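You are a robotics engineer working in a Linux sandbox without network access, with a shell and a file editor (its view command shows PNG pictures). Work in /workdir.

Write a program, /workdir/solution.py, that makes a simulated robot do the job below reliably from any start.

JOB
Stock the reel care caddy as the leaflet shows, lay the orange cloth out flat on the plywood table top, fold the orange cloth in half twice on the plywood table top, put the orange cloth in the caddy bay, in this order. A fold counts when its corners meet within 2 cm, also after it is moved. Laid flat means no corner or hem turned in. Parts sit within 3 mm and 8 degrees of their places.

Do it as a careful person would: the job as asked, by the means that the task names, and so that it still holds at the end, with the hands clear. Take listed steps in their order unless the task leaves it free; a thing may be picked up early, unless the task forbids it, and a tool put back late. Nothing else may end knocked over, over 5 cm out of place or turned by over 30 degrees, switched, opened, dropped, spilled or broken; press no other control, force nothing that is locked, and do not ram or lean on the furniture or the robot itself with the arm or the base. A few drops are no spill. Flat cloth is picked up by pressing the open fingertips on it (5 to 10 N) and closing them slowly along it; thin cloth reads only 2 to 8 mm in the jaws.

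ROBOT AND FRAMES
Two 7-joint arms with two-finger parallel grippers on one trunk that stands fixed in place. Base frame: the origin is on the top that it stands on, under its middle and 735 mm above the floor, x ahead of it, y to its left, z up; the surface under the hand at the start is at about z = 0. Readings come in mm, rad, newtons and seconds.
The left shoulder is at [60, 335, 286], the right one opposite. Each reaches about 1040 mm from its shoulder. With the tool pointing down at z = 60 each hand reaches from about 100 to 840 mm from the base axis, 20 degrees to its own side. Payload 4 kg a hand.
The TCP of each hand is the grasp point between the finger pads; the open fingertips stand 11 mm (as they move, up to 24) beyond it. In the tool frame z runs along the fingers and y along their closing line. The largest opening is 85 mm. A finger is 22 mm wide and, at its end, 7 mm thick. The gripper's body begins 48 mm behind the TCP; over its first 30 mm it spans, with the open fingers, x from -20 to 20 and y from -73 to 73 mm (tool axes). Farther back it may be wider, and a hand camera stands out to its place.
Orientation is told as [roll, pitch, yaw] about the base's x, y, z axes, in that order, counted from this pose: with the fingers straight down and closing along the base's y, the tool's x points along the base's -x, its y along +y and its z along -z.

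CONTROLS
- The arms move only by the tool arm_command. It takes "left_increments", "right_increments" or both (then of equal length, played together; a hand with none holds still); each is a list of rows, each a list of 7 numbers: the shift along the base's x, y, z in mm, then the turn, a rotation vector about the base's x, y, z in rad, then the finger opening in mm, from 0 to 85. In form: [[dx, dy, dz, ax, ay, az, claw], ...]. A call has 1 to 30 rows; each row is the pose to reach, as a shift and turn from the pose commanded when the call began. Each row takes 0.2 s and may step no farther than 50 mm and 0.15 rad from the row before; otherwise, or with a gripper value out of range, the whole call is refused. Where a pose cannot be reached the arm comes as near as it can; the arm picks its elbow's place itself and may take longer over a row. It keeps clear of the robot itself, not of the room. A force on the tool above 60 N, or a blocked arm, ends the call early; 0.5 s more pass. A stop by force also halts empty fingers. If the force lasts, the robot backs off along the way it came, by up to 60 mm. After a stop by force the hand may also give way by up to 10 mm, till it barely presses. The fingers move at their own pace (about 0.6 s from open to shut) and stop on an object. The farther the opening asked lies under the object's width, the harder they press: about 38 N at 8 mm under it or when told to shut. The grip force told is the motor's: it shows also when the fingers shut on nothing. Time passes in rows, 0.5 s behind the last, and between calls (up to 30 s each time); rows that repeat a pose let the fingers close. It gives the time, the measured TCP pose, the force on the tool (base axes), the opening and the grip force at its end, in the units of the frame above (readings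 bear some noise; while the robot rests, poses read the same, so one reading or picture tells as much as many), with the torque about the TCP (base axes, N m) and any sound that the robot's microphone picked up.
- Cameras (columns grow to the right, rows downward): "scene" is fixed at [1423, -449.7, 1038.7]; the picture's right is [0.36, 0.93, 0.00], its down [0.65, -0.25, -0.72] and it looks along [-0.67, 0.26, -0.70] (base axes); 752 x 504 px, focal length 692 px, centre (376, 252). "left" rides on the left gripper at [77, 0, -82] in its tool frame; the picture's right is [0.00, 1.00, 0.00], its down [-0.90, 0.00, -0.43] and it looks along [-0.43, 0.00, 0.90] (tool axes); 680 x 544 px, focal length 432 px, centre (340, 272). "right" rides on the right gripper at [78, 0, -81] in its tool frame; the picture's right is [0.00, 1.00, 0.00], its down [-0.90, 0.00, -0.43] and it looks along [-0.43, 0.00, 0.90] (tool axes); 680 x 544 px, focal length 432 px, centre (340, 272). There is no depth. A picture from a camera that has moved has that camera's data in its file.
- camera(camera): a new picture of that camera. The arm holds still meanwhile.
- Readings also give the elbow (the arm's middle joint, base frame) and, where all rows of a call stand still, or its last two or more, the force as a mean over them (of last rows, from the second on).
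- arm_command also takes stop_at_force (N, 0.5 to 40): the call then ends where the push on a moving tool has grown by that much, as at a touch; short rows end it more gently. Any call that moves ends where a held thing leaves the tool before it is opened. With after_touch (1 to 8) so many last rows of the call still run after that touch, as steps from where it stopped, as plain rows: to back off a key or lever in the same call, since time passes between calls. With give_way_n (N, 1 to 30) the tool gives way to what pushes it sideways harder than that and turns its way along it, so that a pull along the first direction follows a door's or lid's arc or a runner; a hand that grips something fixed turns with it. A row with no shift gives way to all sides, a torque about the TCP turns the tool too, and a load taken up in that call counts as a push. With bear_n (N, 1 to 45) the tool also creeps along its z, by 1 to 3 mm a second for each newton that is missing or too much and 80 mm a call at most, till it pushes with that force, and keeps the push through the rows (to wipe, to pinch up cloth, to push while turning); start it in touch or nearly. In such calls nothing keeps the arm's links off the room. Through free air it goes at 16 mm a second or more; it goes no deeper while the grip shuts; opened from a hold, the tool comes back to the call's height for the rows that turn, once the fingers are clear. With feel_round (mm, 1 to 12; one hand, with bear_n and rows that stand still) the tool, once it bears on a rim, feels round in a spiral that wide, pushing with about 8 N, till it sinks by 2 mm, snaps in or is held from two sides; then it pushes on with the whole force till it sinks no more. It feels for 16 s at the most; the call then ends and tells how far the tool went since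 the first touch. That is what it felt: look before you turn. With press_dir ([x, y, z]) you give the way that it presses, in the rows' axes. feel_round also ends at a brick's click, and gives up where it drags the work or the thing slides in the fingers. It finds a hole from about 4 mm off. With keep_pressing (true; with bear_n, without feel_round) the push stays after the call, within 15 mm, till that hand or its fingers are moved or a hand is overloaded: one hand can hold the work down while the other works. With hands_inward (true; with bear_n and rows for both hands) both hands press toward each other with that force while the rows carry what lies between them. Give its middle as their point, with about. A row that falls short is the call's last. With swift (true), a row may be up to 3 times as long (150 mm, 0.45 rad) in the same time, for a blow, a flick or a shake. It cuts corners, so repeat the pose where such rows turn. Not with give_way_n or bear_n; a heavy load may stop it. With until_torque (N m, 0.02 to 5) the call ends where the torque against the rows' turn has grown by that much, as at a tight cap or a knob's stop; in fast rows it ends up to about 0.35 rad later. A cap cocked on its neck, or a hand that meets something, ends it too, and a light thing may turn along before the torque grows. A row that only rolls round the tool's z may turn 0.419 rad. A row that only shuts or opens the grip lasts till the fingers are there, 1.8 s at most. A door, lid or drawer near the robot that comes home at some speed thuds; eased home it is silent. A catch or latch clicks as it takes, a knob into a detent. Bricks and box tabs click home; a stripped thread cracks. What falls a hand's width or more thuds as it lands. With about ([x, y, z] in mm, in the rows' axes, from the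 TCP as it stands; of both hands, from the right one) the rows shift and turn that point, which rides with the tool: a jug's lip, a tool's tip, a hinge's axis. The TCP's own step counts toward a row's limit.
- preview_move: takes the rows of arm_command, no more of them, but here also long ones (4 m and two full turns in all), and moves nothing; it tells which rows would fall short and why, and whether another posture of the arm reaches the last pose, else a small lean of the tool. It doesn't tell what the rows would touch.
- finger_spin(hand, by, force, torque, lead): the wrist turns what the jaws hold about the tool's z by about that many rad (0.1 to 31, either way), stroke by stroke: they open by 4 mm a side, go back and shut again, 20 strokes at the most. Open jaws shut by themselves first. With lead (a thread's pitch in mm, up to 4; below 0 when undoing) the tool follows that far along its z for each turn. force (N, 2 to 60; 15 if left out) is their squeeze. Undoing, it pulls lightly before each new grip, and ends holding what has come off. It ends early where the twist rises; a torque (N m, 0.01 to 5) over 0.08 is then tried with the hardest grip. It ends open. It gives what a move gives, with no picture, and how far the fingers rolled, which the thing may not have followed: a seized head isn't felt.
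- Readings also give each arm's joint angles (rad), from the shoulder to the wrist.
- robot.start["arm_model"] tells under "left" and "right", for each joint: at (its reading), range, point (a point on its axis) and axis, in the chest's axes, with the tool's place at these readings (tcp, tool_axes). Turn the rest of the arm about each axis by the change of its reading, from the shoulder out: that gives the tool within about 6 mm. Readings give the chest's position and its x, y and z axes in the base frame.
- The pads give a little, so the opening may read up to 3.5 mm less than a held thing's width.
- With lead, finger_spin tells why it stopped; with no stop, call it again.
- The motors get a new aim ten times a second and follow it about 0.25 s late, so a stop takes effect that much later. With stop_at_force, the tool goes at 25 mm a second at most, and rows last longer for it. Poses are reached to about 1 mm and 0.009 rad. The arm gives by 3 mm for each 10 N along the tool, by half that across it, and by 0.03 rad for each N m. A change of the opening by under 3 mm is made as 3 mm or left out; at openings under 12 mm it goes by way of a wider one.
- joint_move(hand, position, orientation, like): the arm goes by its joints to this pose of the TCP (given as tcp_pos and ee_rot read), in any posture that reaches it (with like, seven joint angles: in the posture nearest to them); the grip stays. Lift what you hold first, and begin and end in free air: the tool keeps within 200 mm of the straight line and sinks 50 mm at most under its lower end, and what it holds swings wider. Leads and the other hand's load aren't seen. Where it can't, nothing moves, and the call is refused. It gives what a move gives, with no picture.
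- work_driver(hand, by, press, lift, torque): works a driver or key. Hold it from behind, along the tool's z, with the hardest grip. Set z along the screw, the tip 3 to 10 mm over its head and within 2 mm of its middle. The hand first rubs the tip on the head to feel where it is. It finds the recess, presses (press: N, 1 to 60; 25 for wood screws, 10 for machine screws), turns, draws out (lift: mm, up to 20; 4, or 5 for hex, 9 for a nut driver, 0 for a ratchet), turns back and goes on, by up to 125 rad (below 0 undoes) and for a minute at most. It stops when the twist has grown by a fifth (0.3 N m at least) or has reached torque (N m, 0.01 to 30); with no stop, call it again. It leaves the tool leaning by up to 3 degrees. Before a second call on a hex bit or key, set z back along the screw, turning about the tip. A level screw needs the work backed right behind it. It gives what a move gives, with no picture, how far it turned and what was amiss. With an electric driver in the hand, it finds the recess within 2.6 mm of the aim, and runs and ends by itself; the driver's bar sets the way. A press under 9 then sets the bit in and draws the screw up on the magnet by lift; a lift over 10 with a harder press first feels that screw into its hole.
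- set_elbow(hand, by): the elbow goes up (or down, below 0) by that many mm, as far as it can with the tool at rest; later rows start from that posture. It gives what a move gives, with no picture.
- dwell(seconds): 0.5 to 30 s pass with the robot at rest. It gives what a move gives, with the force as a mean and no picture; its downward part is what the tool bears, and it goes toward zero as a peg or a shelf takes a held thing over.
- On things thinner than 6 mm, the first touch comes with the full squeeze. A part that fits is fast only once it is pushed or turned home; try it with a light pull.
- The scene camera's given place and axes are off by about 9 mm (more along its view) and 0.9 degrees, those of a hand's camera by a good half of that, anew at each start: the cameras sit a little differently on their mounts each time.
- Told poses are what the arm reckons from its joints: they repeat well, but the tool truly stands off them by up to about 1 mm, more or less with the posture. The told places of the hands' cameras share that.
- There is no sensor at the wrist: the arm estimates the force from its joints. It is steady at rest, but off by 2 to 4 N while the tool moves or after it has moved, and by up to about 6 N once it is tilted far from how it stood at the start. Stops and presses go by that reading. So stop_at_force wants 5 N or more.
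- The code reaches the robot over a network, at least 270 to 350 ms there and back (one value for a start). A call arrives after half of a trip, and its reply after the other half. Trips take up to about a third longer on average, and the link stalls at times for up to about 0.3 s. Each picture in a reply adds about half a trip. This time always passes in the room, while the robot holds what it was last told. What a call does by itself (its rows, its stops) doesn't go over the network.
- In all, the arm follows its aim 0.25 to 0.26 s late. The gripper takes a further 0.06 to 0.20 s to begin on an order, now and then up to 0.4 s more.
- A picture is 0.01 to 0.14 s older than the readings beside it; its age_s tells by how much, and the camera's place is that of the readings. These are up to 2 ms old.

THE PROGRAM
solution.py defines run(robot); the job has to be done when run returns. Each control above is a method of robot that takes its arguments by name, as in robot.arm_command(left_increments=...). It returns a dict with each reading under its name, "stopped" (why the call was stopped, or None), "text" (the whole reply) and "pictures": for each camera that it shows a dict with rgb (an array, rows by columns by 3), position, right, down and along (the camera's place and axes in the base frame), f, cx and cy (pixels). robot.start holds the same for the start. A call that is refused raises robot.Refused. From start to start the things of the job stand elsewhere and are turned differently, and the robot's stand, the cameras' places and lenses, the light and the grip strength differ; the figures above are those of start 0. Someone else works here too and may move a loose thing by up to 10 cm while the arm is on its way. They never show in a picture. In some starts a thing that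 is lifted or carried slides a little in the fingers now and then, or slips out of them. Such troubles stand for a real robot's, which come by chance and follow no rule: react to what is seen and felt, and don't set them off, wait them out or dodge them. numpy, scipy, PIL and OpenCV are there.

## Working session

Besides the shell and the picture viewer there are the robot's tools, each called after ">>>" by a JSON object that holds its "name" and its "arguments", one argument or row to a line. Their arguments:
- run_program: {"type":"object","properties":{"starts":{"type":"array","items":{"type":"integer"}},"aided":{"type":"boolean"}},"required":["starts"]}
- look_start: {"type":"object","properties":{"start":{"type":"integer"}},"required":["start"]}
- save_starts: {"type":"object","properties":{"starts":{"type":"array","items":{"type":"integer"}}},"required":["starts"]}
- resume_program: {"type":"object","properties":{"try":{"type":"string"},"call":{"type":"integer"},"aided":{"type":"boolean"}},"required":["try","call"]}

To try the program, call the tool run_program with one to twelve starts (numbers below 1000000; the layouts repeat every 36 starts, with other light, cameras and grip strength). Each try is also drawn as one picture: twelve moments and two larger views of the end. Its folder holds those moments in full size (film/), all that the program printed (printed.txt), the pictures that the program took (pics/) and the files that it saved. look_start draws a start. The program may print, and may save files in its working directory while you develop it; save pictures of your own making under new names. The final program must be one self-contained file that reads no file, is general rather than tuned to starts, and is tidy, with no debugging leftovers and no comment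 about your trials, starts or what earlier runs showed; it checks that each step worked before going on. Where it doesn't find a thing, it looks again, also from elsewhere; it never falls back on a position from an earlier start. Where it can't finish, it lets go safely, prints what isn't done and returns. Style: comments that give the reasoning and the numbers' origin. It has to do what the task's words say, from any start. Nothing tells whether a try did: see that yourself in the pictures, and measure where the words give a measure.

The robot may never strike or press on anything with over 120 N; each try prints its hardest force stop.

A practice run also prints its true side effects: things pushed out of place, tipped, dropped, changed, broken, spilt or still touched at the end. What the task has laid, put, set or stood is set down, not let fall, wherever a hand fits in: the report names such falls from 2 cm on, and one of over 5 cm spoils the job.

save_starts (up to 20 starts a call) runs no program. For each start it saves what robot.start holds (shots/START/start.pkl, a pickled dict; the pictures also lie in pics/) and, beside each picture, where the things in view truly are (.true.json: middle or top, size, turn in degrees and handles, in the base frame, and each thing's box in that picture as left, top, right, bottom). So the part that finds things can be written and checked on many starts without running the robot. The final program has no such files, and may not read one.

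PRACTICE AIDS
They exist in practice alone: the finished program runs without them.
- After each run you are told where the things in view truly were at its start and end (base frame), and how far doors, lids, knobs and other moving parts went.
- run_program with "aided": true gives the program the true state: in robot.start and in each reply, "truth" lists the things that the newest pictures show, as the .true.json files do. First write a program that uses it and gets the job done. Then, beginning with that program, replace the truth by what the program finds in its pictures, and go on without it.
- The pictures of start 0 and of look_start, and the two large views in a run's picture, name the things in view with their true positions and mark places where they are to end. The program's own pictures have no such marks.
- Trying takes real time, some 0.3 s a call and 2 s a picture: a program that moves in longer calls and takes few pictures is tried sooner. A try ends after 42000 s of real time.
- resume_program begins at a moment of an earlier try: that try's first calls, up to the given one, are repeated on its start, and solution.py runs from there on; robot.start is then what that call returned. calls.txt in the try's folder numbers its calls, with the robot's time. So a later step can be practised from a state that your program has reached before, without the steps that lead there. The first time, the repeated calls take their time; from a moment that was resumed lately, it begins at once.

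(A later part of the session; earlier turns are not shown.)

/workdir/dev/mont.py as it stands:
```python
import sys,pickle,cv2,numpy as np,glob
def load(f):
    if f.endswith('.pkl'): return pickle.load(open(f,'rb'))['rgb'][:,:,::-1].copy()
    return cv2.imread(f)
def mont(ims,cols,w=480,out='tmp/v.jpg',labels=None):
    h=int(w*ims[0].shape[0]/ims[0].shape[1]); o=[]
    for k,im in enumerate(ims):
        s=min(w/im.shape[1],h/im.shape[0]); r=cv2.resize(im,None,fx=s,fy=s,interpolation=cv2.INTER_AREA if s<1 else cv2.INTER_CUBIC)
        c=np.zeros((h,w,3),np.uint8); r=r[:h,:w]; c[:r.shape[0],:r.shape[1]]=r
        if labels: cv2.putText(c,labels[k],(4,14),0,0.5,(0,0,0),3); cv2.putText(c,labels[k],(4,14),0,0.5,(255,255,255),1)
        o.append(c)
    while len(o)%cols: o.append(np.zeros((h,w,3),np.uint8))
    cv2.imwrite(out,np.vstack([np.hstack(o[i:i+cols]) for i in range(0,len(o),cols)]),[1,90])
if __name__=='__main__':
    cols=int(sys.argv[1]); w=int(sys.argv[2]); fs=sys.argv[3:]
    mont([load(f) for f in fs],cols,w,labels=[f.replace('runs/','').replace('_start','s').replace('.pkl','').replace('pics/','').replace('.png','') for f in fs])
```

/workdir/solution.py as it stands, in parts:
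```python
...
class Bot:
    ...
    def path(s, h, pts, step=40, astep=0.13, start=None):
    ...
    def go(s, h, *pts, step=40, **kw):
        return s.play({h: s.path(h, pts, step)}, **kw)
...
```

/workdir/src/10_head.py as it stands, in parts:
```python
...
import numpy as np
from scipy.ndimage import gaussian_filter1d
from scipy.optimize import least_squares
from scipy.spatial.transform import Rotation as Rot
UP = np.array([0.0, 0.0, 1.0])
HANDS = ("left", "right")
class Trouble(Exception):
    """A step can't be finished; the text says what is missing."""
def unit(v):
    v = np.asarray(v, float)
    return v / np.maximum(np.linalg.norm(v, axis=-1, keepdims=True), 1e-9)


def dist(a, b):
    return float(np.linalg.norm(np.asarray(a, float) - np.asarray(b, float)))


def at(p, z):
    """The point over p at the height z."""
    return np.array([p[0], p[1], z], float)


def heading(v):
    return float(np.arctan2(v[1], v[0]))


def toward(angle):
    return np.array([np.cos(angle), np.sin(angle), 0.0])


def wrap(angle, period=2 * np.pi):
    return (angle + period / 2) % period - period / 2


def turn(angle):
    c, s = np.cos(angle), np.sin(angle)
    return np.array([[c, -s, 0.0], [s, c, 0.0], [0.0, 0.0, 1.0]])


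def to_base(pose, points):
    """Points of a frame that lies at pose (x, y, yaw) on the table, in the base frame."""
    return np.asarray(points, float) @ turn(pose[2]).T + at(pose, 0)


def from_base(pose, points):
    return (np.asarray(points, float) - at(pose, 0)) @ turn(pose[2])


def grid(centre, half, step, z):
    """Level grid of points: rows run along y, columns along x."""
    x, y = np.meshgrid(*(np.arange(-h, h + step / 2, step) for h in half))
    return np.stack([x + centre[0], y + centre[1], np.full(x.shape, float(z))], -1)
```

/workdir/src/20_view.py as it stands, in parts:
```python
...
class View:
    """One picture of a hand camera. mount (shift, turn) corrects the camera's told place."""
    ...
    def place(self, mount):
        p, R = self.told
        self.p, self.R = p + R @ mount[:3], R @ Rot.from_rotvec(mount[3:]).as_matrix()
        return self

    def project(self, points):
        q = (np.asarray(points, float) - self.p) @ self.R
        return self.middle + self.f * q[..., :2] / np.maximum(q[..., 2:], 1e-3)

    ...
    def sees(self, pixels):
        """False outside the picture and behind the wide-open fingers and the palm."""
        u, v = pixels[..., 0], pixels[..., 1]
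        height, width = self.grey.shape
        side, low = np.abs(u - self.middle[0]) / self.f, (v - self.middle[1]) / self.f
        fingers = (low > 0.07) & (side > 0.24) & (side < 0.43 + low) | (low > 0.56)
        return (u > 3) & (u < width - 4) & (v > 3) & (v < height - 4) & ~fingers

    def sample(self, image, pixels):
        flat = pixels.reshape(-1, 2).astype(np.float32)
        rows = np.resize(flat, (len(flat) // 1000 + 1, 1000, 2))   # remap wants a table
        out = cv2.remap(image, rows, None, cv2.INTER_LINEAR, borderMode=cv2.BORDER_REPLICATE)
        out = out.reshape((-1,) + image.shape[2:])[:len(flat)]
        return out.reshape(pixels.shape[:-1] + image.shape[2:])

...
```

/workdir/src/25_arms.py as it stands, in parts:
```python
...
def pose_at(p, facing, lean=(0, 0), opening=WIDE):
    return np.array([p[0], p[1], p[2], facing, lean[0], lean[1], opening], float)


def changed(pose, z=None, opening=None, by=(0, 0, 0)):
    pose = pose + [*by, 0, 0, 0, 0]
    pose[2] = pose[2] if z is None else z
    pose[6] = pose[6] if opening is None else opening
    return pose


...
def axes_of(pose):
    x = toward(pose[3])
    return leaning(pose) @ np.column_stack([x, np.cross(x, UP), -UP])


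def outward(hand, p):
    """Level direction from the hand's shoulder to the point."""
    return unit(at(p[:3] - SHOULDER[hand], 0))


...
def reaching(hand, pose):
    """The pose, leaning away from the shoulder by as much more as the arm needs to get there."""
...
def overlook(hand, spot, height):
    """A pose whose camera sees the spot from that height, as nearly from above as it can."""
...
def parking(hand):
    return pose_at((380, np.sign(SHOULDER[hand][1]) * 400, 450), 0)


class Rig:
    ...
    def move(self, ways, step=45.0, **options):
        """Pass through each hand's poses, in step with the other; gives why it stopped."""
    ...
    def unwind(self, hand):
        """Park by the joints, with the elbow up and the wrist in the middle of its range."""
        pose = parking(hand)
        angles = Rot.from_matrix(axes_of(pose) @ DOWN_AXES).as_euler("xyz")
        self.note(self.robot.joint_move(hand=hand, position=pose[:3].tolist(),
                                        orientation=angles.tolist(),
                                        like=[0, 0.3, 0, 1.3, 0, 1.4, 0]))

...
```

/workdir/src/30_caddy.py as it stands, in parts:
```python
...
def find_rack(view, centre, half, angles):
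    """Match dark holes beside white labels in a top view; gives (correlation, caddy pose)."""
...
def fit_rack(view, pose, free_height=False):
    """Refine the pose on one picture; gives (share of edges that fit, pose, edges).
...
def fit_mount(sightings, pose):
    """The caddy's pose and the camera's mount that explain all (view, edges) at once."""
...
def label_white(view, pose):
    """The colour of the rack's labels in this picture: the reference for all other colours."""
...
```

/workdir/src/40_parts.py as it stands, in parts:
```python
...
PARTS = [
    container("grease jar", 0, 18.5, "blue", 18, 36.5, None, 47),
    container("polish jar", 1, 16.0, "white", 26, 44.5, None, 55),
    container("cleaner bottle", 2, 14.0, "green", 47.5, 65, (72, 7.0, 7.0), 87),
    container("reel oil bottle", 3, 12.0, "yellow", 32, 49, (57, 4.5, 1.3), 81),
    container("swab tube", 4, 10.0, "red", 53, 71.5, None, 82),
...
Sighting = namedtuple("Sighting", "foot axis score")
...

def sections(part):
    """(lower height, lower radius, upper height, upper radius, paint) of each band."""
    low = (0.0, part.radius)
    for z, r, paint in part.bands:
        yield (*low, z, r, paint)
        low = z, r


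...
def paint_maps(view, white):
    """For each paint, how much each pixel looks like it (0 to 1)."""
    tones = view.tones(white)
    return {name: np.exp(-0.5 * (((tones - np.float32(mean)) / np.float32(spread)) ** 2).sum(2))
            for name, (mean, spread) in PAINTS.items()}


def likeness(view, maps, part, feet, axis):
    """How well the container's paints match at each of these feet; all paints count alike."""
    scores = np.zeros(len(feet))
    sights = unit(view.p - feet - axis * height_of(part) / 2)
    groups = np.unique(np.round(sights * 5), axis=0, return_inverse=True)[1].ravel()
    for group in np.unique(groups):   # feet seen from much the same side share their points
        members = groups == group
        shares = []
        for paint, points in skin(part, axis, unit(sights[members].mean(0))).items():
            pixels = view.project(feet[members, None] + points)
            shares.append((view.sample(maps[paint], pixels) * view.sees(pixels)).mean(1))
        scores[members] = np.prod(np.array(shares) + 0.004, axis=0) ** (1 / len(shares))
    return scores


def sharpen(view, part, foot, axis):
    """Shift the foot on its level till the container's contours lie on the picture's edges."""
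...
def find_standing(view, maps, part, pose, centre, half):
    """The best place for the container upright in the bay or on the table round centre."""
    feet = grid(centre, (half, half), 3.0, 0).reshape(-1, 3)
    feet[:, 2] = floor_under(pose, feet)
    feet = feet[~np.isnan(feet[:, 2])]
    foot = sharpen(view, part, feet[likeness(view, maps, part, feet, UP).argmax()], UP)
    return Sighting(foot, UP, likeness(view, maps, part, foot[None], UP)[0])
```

```bash
cd /workdir; cat > src/50_bench.py <<'E'
# --------------------------------------------------------------------------- the bench

# The hand as balls in the tool frame (x, y, z, radius): knuckles, body, camera, wrist.
HAND_BALLS = np.array([[0, 0, -8, 16], [0, 38, -50, 28], [0, -38, -50, 28], [-12, 0, -100, 45],
                       [75, 0, -97, 32], [55, 22, -152, 35], [55, -22, -152, 35],
                       [0, 0, -160, 48], [0, 0, -230, 52], [0, 0, -310, 66]], float)
UPPER_ARM, FOREARM = 421.0, 314.0
LEAFLET_HEIGHT, LEAFLET_SLOPE = 265.0, np.radians(60)
TALLEST = 95.0          # top of the tallest container in the caddy
CELL = 5.0


def arm_balls(hand, pose):
    """Centres and radii of balls that enclose the hand and the forearm, elbow up."""
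    centres = pose[:3] + HAND_BALLS[:, :3] @ axes_of(pose).T
    wrist, span = centres[-1], min(dist(centres[-1], SHOULDER[hand]), LONGEST)
    along = unit(wrist - SHOULDER[hand])
    back = (span ** 2 + FOREARM ** 2 - UPPER_ARM ** 2) / (2 * span)
    forearm = unit(UP - along * along[2]) * np.sqrt(max(FOREARM ** 2 - back ** 2, 0)) - along * back
    return (np.vstack([centres, wrist + np.outer([0.3, 0.6, 0.9], forearm)]),
            np.append(HAND_BALLS[:, 3], [55.0] * 3))


def gap_between(poses):
    """The least distance between the two arms at these poses."""
    (a, ra), (b, rb) = (arm_balls(hand, poses[hand]) for hand in HANDS)
    return (np.linalg.norm(a[:, None] - b, axis=2) - ra[:, None] - rb).min()


def outside_box(points, low, high):
    return np.linalg.norm(np.maximum(np.maximum(low - points, points - high), 0), axis=-1)


class Bench:
    """What the pictures have shown of the table: caddy, leaflet and the free top."""

    def __init__(self):
        self.caddy = {}       # by hand: each arm's reckoning is about 1 mm off the other's
        self.white = {}       # by hand: the labels' colour in that camera
        self.cells = grid((500, -100), (750, 850), CELL, 0)
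        self.top = np.zeros(self.cells.shape[:2], bool)
        self.room = None      # distance of each cell from the border of the free top
        self.leaflet = None   # its two ends in u and its foot in v

    def frame(self):
        return np.mean(list(self.caddy.values()), 0)

    def add_view(self, hand, view):
        """Plywood and cloth are warmer than the labels; the floor and the leaflet are not."""
        pixels = view.project(self.cells)
        tones = cv2.GaussianBlur(view.sample(view.tones(self.white[hand]), pixels), (0, 0), 1)
        warm = (tones[..., 0] + tones[..., 1] > 0.13) & (tones[..., 2] > -1.3) & view.sees(pixels)
        warm = cv2.morphologyEx(warm.astype(np.uint8), cv2.MORPH_OPEN, np.ones((5, 5), np.uint8))
        labels = cv2.connectedComponents(warm, connectivity=4)[1]
        self.top |= (labels == np.bincount(labels[warm > 0], minlength=1).argmax()) & (warm > 0)
        local = from_base(self.frame(), self.cells)[..., :2]
        caddy = (np.abs(local) < CADDY_HALF).all(-1)
        free = binary_fill_holes(self.top | caddy) & ~caddy
        self.room = CELL * (distance_transform_edt(free) - distance_transform_edt(~free))
        # The leaflet is what covers the top behind the rack.
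        v = np.arange(CADDY_HALF[1] + 15, 400, CELL)
        foot = v[(self.room_at(to_base(self.frame(), np.outer(v, [0, 1, 0]))) < 0).argmax()]
        u = np.arange(0, 400, CELL)
        ends = []
        for side in (-1, 1):
            row = to_base(self.frame(), np.outer(u, [side, 0, 0]) + [0, foot + 40, 0])
            ends.append(side * u[np.append(self.room_at(row)[:-1] > 0, True).argmax()])
        self.leaflet = (*ends, foot - 20)   # it may stand 5 degrees askew

    def room_at(self, points):
        """How far these points lie inside the free top; below zero outside it."""
        index = (np.asarray(points)[..., 1::-1] - self.cells[0, 0, 1::-1]) / CELL
        return map_coordinates(self.room, np.moveaxis(index, -1, 0), order=1, mode="nearest")

    def clearance(self, hand, pose, tallest_in_bay=0.0):
        """How far the arm keeps off the caddy, what stands in it and the leaflet."""
        centres, radii = arm_balls(hand, pose)
        local = from_base(self.frame(), centres)
        u, v, z = local.T
        first, last, foot = self.leaflet or (-400, 400, CADDY_HALF[1])
        face = (foot - v) * np.sin(LEAFLET_SLOPE) + z * np.cos(LEAFLET_SLOPE)
        aside = np.maximum(first - u, u - last)
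        front = np.maximum(face, z - LEAFLET_HEIGHT)
        leaflet = np.where((aside > 0) & (front > 0), np.hypot(aside, front),
                           np.maximum(aside, front))
        walls = outside_box(local, at(-CADDY_HALF, 0), at(CADDY_HALF, max(RACK_Z, tallest_in_bay)))
        rack = outside_box(local, [HOLE_U[0] - 20, HOLE_V - 20, 0],
                           [HOLE_U[-1] + 8, HOLE_V + 20, TALLEST])
        return (np.minimum.reduce([leaflet, walls, rack]) - radii).min()


def route(bench, hand, start, goal, lowest):
    """Up, across and down to the goal, crossing no lower than lowest and clear of the bench."""
    for z in np.arange(lowest, 451, 30):
        ends = [reaching(hand, changed(pose, z=max(pose[2], z))) for pose in (start, goal)]
        ends[0][3] = ends[1][3] + wrap(ends[0][3] - ends[1][3])
        if all(bench.clearance(hand, pose, TALLEST) > 15 for pose in np.linspace(*ends, 12)[1:-1]):
            break
    return [changed(ends[0], opening=start[6]), ends[1], goal]


def travel(rig, bench, hand, goal, lowest=130.0):
    return rig.go(hand, *route(bench, hand, rig.pose(hand), goal, lowest))


def park(rig, bench, hand):
    if dist(rig.pose(hand)[:3], parking(hand)[:3]) > 20:
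        travel(rig, bench, hand, parking(hand))


def above(hand, p, turned=0.0):
    """Fingers down over the point, the camera turned by so much from the far side."""
    return reaching(hand, pose_at(p, heading(outward(hand, p)) + turned))


def find_caddy(rig, bench, hand):
    """Look over the table, spot by spot, till the rack shows; gives the caddy's rough pose."""
    for spot in ((400, -80), (400, 200), (400, -380), (700, 150), (700, -300)):
        pose = overlook(hand, spot, 560)
        if pose is None:
            continue
        travel(rig, bench, hand, pose) if bench.caddy else rig.go(hand, pose)
        view = rig.look(hand)
        share, caddy, edges = fit_rack(
            view, find_rack(view, spot, 450, np.radians(np.arange(0, 360, 3)))[1], True)
        if share > 0.45:
            return caddy, (view, edges)
    raise Trouble("the caddy wasn't found")


def refind_rack(view, caddy, free_height=False):
    """fit_rack from a pose that may be a few centimetres and degrees off."""
    rack = to_base(caddy, (0, RACK_V, 0))
    rough = find_rack(view, rack, 180, caddy[2] + np.radians([-3, -1.5, 0, 1.5, 3]))[1]
    return fit_rack(view, rough, free_height)


def calibrate(rig, bench, hand):
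    """Find the caddy, and from views of its rack from several sides the camera's true mount."""
    caddy, overview = find_caddy(rig, bench, hand)
    sightings = [overview]
    for turned, z in ((-1.2, 250), (0, 320), (1.2, 230), (0.6, 300), (-0.6, 240)):
        rig.go(hand, above(hand, to_base(caddy, (0, 60, z)), turned))
        view = rig.look(hand)
        share, _, edges = refind_rack(view, caddy, True)
        if share > 0.45:
            sightings.append((view, edges))
        if len(sightings) >= 4:
            pose, mount, worst = fit_mount(sightings, caddy)
            if worst < 0.6:   # pixels
                rig.mount[hand], bench.caddy[hand] = mount, pose
                bench.white[hand] = label_white(overview[0].place(mount), pose)
                bench.add_view(hand, overview[0])
                return
    raise Trouble(f"the {hand} camera couldn't be calibrated on the caddy")


def nearer_hand(p):
    return min(HANDS, key=lambda hand: dist(p[:2], SHOULDER[hand][:2]))


def other(hand):
    return HANDS[hand == "left"]


def survey(rig):
    """Calibrate both cameras and map the table round the caddy."""
    bench = Bench()
    rig.move({hand: [changed(rig.pose(hand), z=450)] for hand in HANDS})
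    for hand in HANDS:
        rig.unwind(hand)
    for hand in HANDS:
        calibrate(rig, bench, hand)
        for u, v in itertools.product((-400, 400), (-170, 170)):
            spot = to_base(bench.caddy[hand], (u, v, 0))
            pose = overlook(hand, spot, 600)
            if spot[0] > 250 and nearer_hand(spot) == hand and pose is not None:
                travel(rig, bench, hand, pose)
                bench.add_view(hand, rig.look(hand))
        park(rig, bench, hand)
    return bench


E
cat > src/60_stock.py <<'E'
# ---------------------------------------------------------------------------- stocking

SURE = 0.34             # likeness: a container gives 0.4 and more, anything else 0.3 at most
GRIP_HEIGHT = 48.0      # TCP over the foot: the fingertips clear the rack, the palm the caps
HOVER_Z, CARRY_Z = 135.0, 168.0   # the fingertips, and a carried foot, pass over all caps


def hole_of(part, caddy, z=HOLE_Z):
    return to_base(caddy, (HOLE_U[part.hole], HOLE_V, z))


def in_its_hole(view, maps, part, caddy):
    """Whether the picture shows the container upright and fully down in its own hole."""
    upper, rim = sunk(part, RACK_Z - HOLE_Z), hole_of(part, caddy, RACK_Z)
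    foot = sharpen(view, upper, rim, UP)
    score, higher = (likeness(view, maps, upper, p[None], UP)[0] for p in (foot, rim + UP * 10))
    print(part.name, "seat", round(score, 2), round(higher, 2), (foot - rim).round(1))
    return score > max(SURE, higher) and dist(foot, rim) < 3.0


class Stocking:
    """Stands the containers in their holes, one after the other."""

    def __init__(self, rig, bench):
        self.rig, self.bench = rig, bench
        self.seen = {}    # the last sighting of each container, by name

    def hand_for(self, *points):
        """The arm on the bay's side works clear of the leaflet; it is taken if it reaches."""
        def strain(hand):
            spans = [dist(p[:2], SHOULDER[hand][:2]) for p in points]
            behind = from_base(self.bench.frame(), SHOULDER[hand])[1] > 0
            return max(0, max(spans) - 690, SHORTEST - min(spans)) + behind

        hand = min(HANDS, key=strain)
        park(self.rig, self.bench, other(hand))
        return hand

    def look(self, hand):
        view = self.rig.look(hand)
        return view, paint_maps(view, self.bench.white[hand])

    def search(self, part):
        """Look for the container from three sides, noting the others too; gives its sighting."""
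        bench = self.bench
        for u, v in ((0, -26), (0, -200), (220, 0), (-220, 0)):
            hand = self.hand_for(*(to_base(bench.frame(), (u + d, v, 0)) for d in (-90, 90)))
            for turned in (0, -1.2, 1.2):
                spot = to_base(bench.caddy[hand], (u, v, 300))
                travel(self.rig, bench, hand, above(hand, spot, turned))
                view, maps = self.look(hand)
                for sought in PARTS[part.hole:]:
                    sighting = find_standing(view, maps, sought, bench.caddy[hand], spot, 170)
                    print(sought.name, round(sighting.score, 2), from_base(bench.caddy[hand], sighting.foot).round(1))
                    if sighting.score > SURE:
                        self.seen[sought.name] = sighting
                if part.name in self.seen:
                    return self.seen[part.name]
        raise Trouble(f"the {part.name} wasn't found")

    def grip_facing(self, hand, part, foot):
        """The way to take it that keeps the open fingers farthest from the other containers."""
        others = [(s.foot, p.radius) for p in PARTS if p is not part
                  for s in [self.seen.get(p.name)] if s]
        along = self.bench.caddy[hand][2]

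        def room(turned):
            across = toward(along + turned + np.pi / 2)
            fingers = [foot + across * s * (part.radius + d) for s in (-1, 1) for d in (16, 34)]
            gaps = [dist(f[:2], p[:2]) - r for f in fingers for p, r in others]
            return min(gaps + [30]) - 2 * abs(turned)

        return along + max(np.radians(np.arange(-90, 91, 15)), key=room)

    def take(self, hand, part, foot):
        """Grip the standing container; gives its foot in the tool frame, or None."""
        rig, bench = self.rig, self.bench
        facing, width = self.grip_facing(hand, part, foot), 2 * part.radius
        travel(rig, bench, hand, reaching(hand, pose_at(at(foot, HOVER_Z), facing)), HOVER_Z)
        # Someone may move it at any time: look from above, and again from between the fingers.
        sighting = find_standing(*self.look(hand), part, bench.caddy[hand], foot, 21)
        print(part.name, "hover", round(sighting.score, 2), (sighting.foot - foot).round(1))
        if sighting.score < SURE:
            return None
        grip = reaching(hand, pose_at(sighting.foot + UP * GRIP_HEIGHT, facing, opening=width + 24))
        rig.go(hand, changed(grip, z=HOVER_Z))
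        if not rig.go(hand, grip, stop_at_force=8):
            sighting = find_standing(*self.look(hand), part, bench.caddy[hand], grip, 6)
            print(part.name, "near", round(sighting.score, 2), (sighting.foot - grip[:3]).round(1))
            if sighting.score > SURE and dist(sighting.foot[:2], grip[:2]) < 3:
                rig.go(hand, *(changed(grip, opening=width + d) for d in (6, -4)))
                if rig.read[hand + "_grip_force"] > 8 and abs(rig.width(hand) - width) < 4:
                    now = rig.pose(hand)
                    # Closing has centred it between the pads.
                    return (sighting.foot - now[:3]) @ axes_of(now) * [1, 0, 1]
        self.let_go(hand, part)
        return None

    def let_go(self, hand, part):
        here = changed(self.rig.pose(hand), opening=2 * part.radius + 14)
        self.rig.go(hand, here)
        self.rig.go(hand, reaching(hand, changed(here, z=HOVER_Z)))
        self.rig.go(hand, changed(self.rig.pose(hand), opening=WIDE))

    def insert(self, hand, part, held):
        """Carry the container to its hole and lower it in; True if it reached the bottom."""
        rig, caddy = self.rig, self.bench.caddy[hand]
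        grip = rig.pose(hand)

        def over_hole(foot_z):
            pose = grip.copy()
            pose[3], pose[4:6] = caddy[2], (turn(caddy[2] - grip[3]) @ at(grip[4:6], 0))[:2]
            pose[:3] = hole_of(part, caddy, foot_z) - axes_of(pose) @ held
            return pose

        carry = changed(over_hole(0), z=CARRY_Z)
        if rig.go(hand, changed(grip, z=CARRY_Z), carry, over_hole(RACK_Z + 8), step=35):
            return False
        self.look(hand)
        touched = rig.go(hand, over_hole(RACK_Z + 5), over_hole(HOLE_Z - 5), stop_at_force=6)
        high = rig.pose(hand)[2] - over_hole(HOLE_Z)[2]
        print(part.name, "lowered", bool(touched), round(high, 1))
        if high > 6:
            rig.go(hand, *[rig.pose(hand)] * 3, bear_n=9, feel_round=4)
            rig.go(hand, changed(rig.pose(hand), z=over_hole(HOLE_Z - 5)[2]), stop_at_force=6)
            high = rig.pose(hand)[2] - over_hole(HOLE_Z)[2]
            print(part.name, "felt", round(high, 1))
        return high <= 6

    def stock(self, part):
        for _ in range(8):
            sighting = self.seen.get(part.name) or self.search(part)
            hand = self.hand_for(sighting.foot, hole_of(part, self.bench.frame()))
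            held = self.take(hand, part, sighting.foot)
            del self.seen[part.name]
            if held is None:
                continue
            self.insert(hand, part, held)
            self.let_go(hand, part)
            caddy = self.bench.caddy[hand]
            if in_its_hole(*self.look(hand), part, caddy):
                self.seen[part.name] = Sighting(hole_of(part, caddy), UP, 1.0)
                return
            return
        raise Trouble(f"the {part.name} isn't in its hole")


E
cat > src/90_run.py <<'E'
def run(robot):
    rig = Rig(robot)
    bench = survey(rig)
    stocking = Stocking(rig, bench)
    for part in PARTS:
        stocking.stock(part)
    for hand in HANDS:
        park(rig, bench, hand)
E
python3 - <<'E'
s=open('src/10_head.py').read()
s=s.replace("from scipy.ndimage import gaussian_filter1d\n","from scipy.ndimage import (binary_fill_holes, distance_transform_edt, gaussian_filter1d,\n                           map_coordinates)\n")
open('src/10_head.py','w').write(s)
s=open('src/40_parts.py').read()
s=s.replace('''            shares.append((view.sample(maps[paint], pixels) * view.sees(pixels)).mean(1))
''','''            # What is hidden speaks neither for nor against it.
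            match = np.where(view.sees(pixels), view.sample(maps[paint], pixels), 0.15)
            shares.append(match.mean(1))
''')
s=s.replace('''def sections(part):''','''def sunk(part, depth):
    """What shows of the container when it stands that deep in a hole."""
    return part._replace(bands=[(z - depth, r, paint) for z, r, paint in part.bands
                                if z > depth + 3])


def sections(part):''')
s=s.replace('''    feet = feet[~np.isnan(feet[:, 2])]
''','''    feet = feet[~np.isnan(feet[:, 2])]
    if not len(feet):
        return Sighting(at(centre, 0), UP, 0.0)
''')
open('src/40_parts.py','w').write(s)
E
cat > dev/hook.py <<'E'


# ======================= dev harness
import sys, os, time, pickle, traceback
np.set_printoptions(precision=2, suppress=True, linewidth=200)
class _Proxy:
    def __init__(s, robot):
        s.r, s.start, s.Refused, s.n, s.np, s.t0 = robot, robot.start, robot.Refused, 0, 0, time.time(); s.truth = {}
        s.keep(robot.start)
    def keep(s, rep):
        for t in rep.get('truth') or []: s.truth[t['name']] = t
    def __getattr__(s, name):
        f = getattr(s.r, name)
        def call(**kw):
            s.n += 1
            try: rep = f(**kw)
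            except s.Refused as e:
                print('  #REFUSED', name, e); s.n -= 1; raise
            s.keep(rep)
            if name == 'camera':
                cam = kw['camera']; pic = dict(rep['pictures'][cam]); s.np += 1
                pic['truth'] = rep.get('truth'); pic['cam'] = cam; pic['read'] = {k: v for k, v in rep.items() if k not in ('pictures', 'truth')}
                pic['rgb'] = cv2.imencode('.jpg', np.ascontiguousarray(pic['rgb']), [1, 97, cv2.IMWRITE_JPEG_SAMPLING_FACTOR, 0x111111])[1]
                pickle.dump(pic, open('c%03d.pkl' % s.n, 'wb')); print('  #%d picture %s' % (s.n, cam))
            elif name != 'preview_move':
                hands = [h for h in HANDS if h + '_increments' in kw or kw.get('hand') == h] or []
                opts = {k: v for k, v in kw.items() if 'increments' not in k and k not in ('hand', 'position', 'orientation', 'like')}
                o = '  #%d %.0fs/%.0fr %s %s' % (s.n, rep.get('clock', 0), time.time() - s.t0, name if name != 'arm_command' else '', opts or '')
                for h in hands:
                    o += ' | %s %s F%s w%.1f g%.0f q3,5,6,7 %s ez%d' % (h[0], np.round(rep[h + '_tcp_pos'], 1), np.round(rep[h + '_force']).astype(int), rep[h + '_gripper_width'], rep[h + '_grip_force'], np.round(np.array(rep[h + '_joint angles'])[[2, 4, 5, 6]], 1), rep[h + '_elbow'][2])
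                if rep.get('stopped'): o += ' STOP: ' + rep['stopped'][:110]
                for l in rep.get('text', '').split('\n'):
                    if any(w in l.lower() for w in ('sound', 'heard', 'thud', 'short', 'felt', 'note')): o += ' TXT: ' + l[:160]
                print(o)
            return rep
        return call
_run = run
def run(robot):
    global PROXY
    out = sys.stdout; sys.stdout = open('log.txt', 'w', buffering=1); PROXY = _Proxy(robot)
    try: (dev_run if 'dev_run' in globals() else _run)(PROXY)
    except Exception:
        traceback.print_exc(file=sys.stdout); print(traceback.format_exc()[-300:], file=out)
    sys.stdout = out
def save_state(rig, bench, name='state.pkl'):
    pickle.dump(dict(mount=rig.mount, bench=vars(bench)), open(name, 'wb'))
def load_state(rig, path):
    d = pickle.load(open(path, 'rb')); rig.mount = d['mount']; bench = Bench(); vars(bench).update(d['bench']); return bench
_survey = survey
def survey(rig):
    bench = _survey(rig); save_state(rig, bench)
    print('survey', bench.caddy, bench.leaflet, rig.mount)
    return bench
E
cat > dev/build.sh <<'E'
#!/bin/bash
# build.sh [dev experiment file]: without 'final', the dev harness is appended
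cd /workdir
if [ "$1" == final ]; then cat src/*.py > solution.py; else cat src/*.py dev/hook.py $@ > solution.py; fi
python3 -c "import solution" && rm -rf __pycache__ && wc -l solution.py
E
chmod +x dev/build.sh; dev/build.sh
cat > dev/load.py <<'E'
import glob,pickle,time,os,sys
for f in sorted(glob.glob('/workdir/src/[1-8]*.py')): exec(compile(open(f).read(),f,'exec'))
np.set_printoptions(precision=2,suppress=True,linewidth=190)
def pic_of(path):
    p=pickle.load(open(path,'rb'))
    if p['rgb'].ndim<3: p['rgb']=cv2.imdecode(p['rgb'],1)
    return p
def state_of(d):
    s=pickle.load(open(d+'/state.pkl','rb')); b=Bench(); vars(b).update(s['bench']); return s['mount'],b
def view_of(d,n):
    m,b=state_of(d); p=pic_of(f'{d}/c{n:03d}.pkl'); return View(p,m.get(p['cam'],np.zeros(6))),p,b
sys.path.insert(0,'/workdir/dev')
from mont import mont
E
sed -i "s/if f.endswith('.pkl'): return pickle.load(open(f,'rb'))\['rgb'\]\[:,:,::-1\].copy()/if f.endswith('.pkl'):\n        r=pickle.load(open(f,'rb'))['rgb']; return (r if r.ndim==3 else cv2.imdecode(r,1))[:,:,::-1].copy()/" dev/mont.py
python3 - <<'E'
exec(open('/workdir/dev/load.py').read())
cal=pickle.load(open('tmp/cal007.pkl','rb'))
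for s in (1,3,31):
  for h in HANDS:
    t=time.time()
    v=View(pic_of(f'runs/007_start{s}/{h[0]}ov.pkl'),np.zeros(6))
    share,caddy,edges=fit_rack(v,find_rack(v,(400,-80),450,np.radians(np.arange(0,360,3)))[1],True)
    S=[(v,edges)]; sh=[share]
    for k in range(3):
        w=View(pic_of(f'runs/007_start{s}/{h[0]}c{k}.pkl'),np.zeros(6)); share,_,e=refind_rack(w,caddy,True); S.append((w,e)); sh.append(share)
    pose,mount,worst=fit_mount(S,caddy); b=Bench(); b.caddy[h]=pose; b.white[h]=label_white(v.place(mount),pose); b.add_view(h,v)
    print(s,h,np.array(sh),pose,mount,round(worst,2),b.leaflet,round(time.time()-t,1), overlook(h,(400,-80),560))
    print('   ',route(b,h,parking(h),above(h,to_base(pose,(0,0,135))),135)[1])
E
```

```text
951 solution.py
1 left [0.94 1.   1.   1.  ] [ 313.53 -102.64   -0.78] [ 7.64 -0.83 -2.67 -0.01 -0.01 -0.01] 0.47 (np.float64(-395.0), np.float64(180.0), np.float64(130.0)) 0.9 [338.31  -4.7  453.92  -0.88   0.27  -0.33  85.  ]
    [ 313.53 -102.64  135.     -1.05    0.      0.     85.  ]
1 right [0.96 0.9  0.99 0.79] [ 313.52 -103.22   -0.79] [-5.69 -4.81  4.23  0.01 -0.01  0.01] 0.25 (np.float64(-395.0), np.float64(50.0), np.float64(130.0)) 0.9 [ 322.12 -138.41  453.92    0.64    0.34    0.25   85.  ]
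    [ 313.52 -103.22  135.      0.74    0.      0.     85.  ]
3 left [0.86 1.   0.99 0.76] [444.35  -3.23  -0.  ] [-1.84  1.77  8.36 -0.01 -0.01  0.01] 0.3 (np.float64(-395.0), np.float64(255.0), np.float64(150.0)) 0.8 [338.31  -4.7  453.92  -0.88   0.27  -0.33  85.  ]
    [444.35  -3.23 135.    -0.72   0.     0.    85.  ]
3 right [0.86 1.   0.99 1.  ] [445.43  -2.8    0.  ] [-1.65  3.35 -6.    0.   -0.   -0.  ] 0.36 (np.float64(-395.0), np.float64(245.0), np.float64(130.0)) 0.7 [ 322.12 -138.41  453.92    0.64    0.34    0.25   85.  ]
    [445.43  -2.8  135.     0.71   0.     0.    85.  ]
31 left [1.   1.   0.99 0.89] [ 276.64 -208.17   -0.79] [ 0.34  1.79  6.23 -0.    0.   -0.01] 0.32 (np.float64(-395.0), np.float64(100.0), np.float64(160.0)) 0.9 [338.31  -4.7  453.92  -0.88   0.27  -0.33  85.  ]
    [ 276.64 -208.17  135.     -1.19    0.      0.     85.  ]
31 right [1.   0.87 1.   0.83] [ 276.27 -209.64   -0.79] [ 2.37 -2.68 12.48  0.    0.    0.  ] 0.2 (np.float64(-395.0), np.float64(100.0), np.float64(155.0)) 0.8 [ 322.12 -138.41  453.92    0.64    0.34    0.25   85.  ]
    [ 276.27 -209.64  135.      0.53    0.      0.     85.  ]
```

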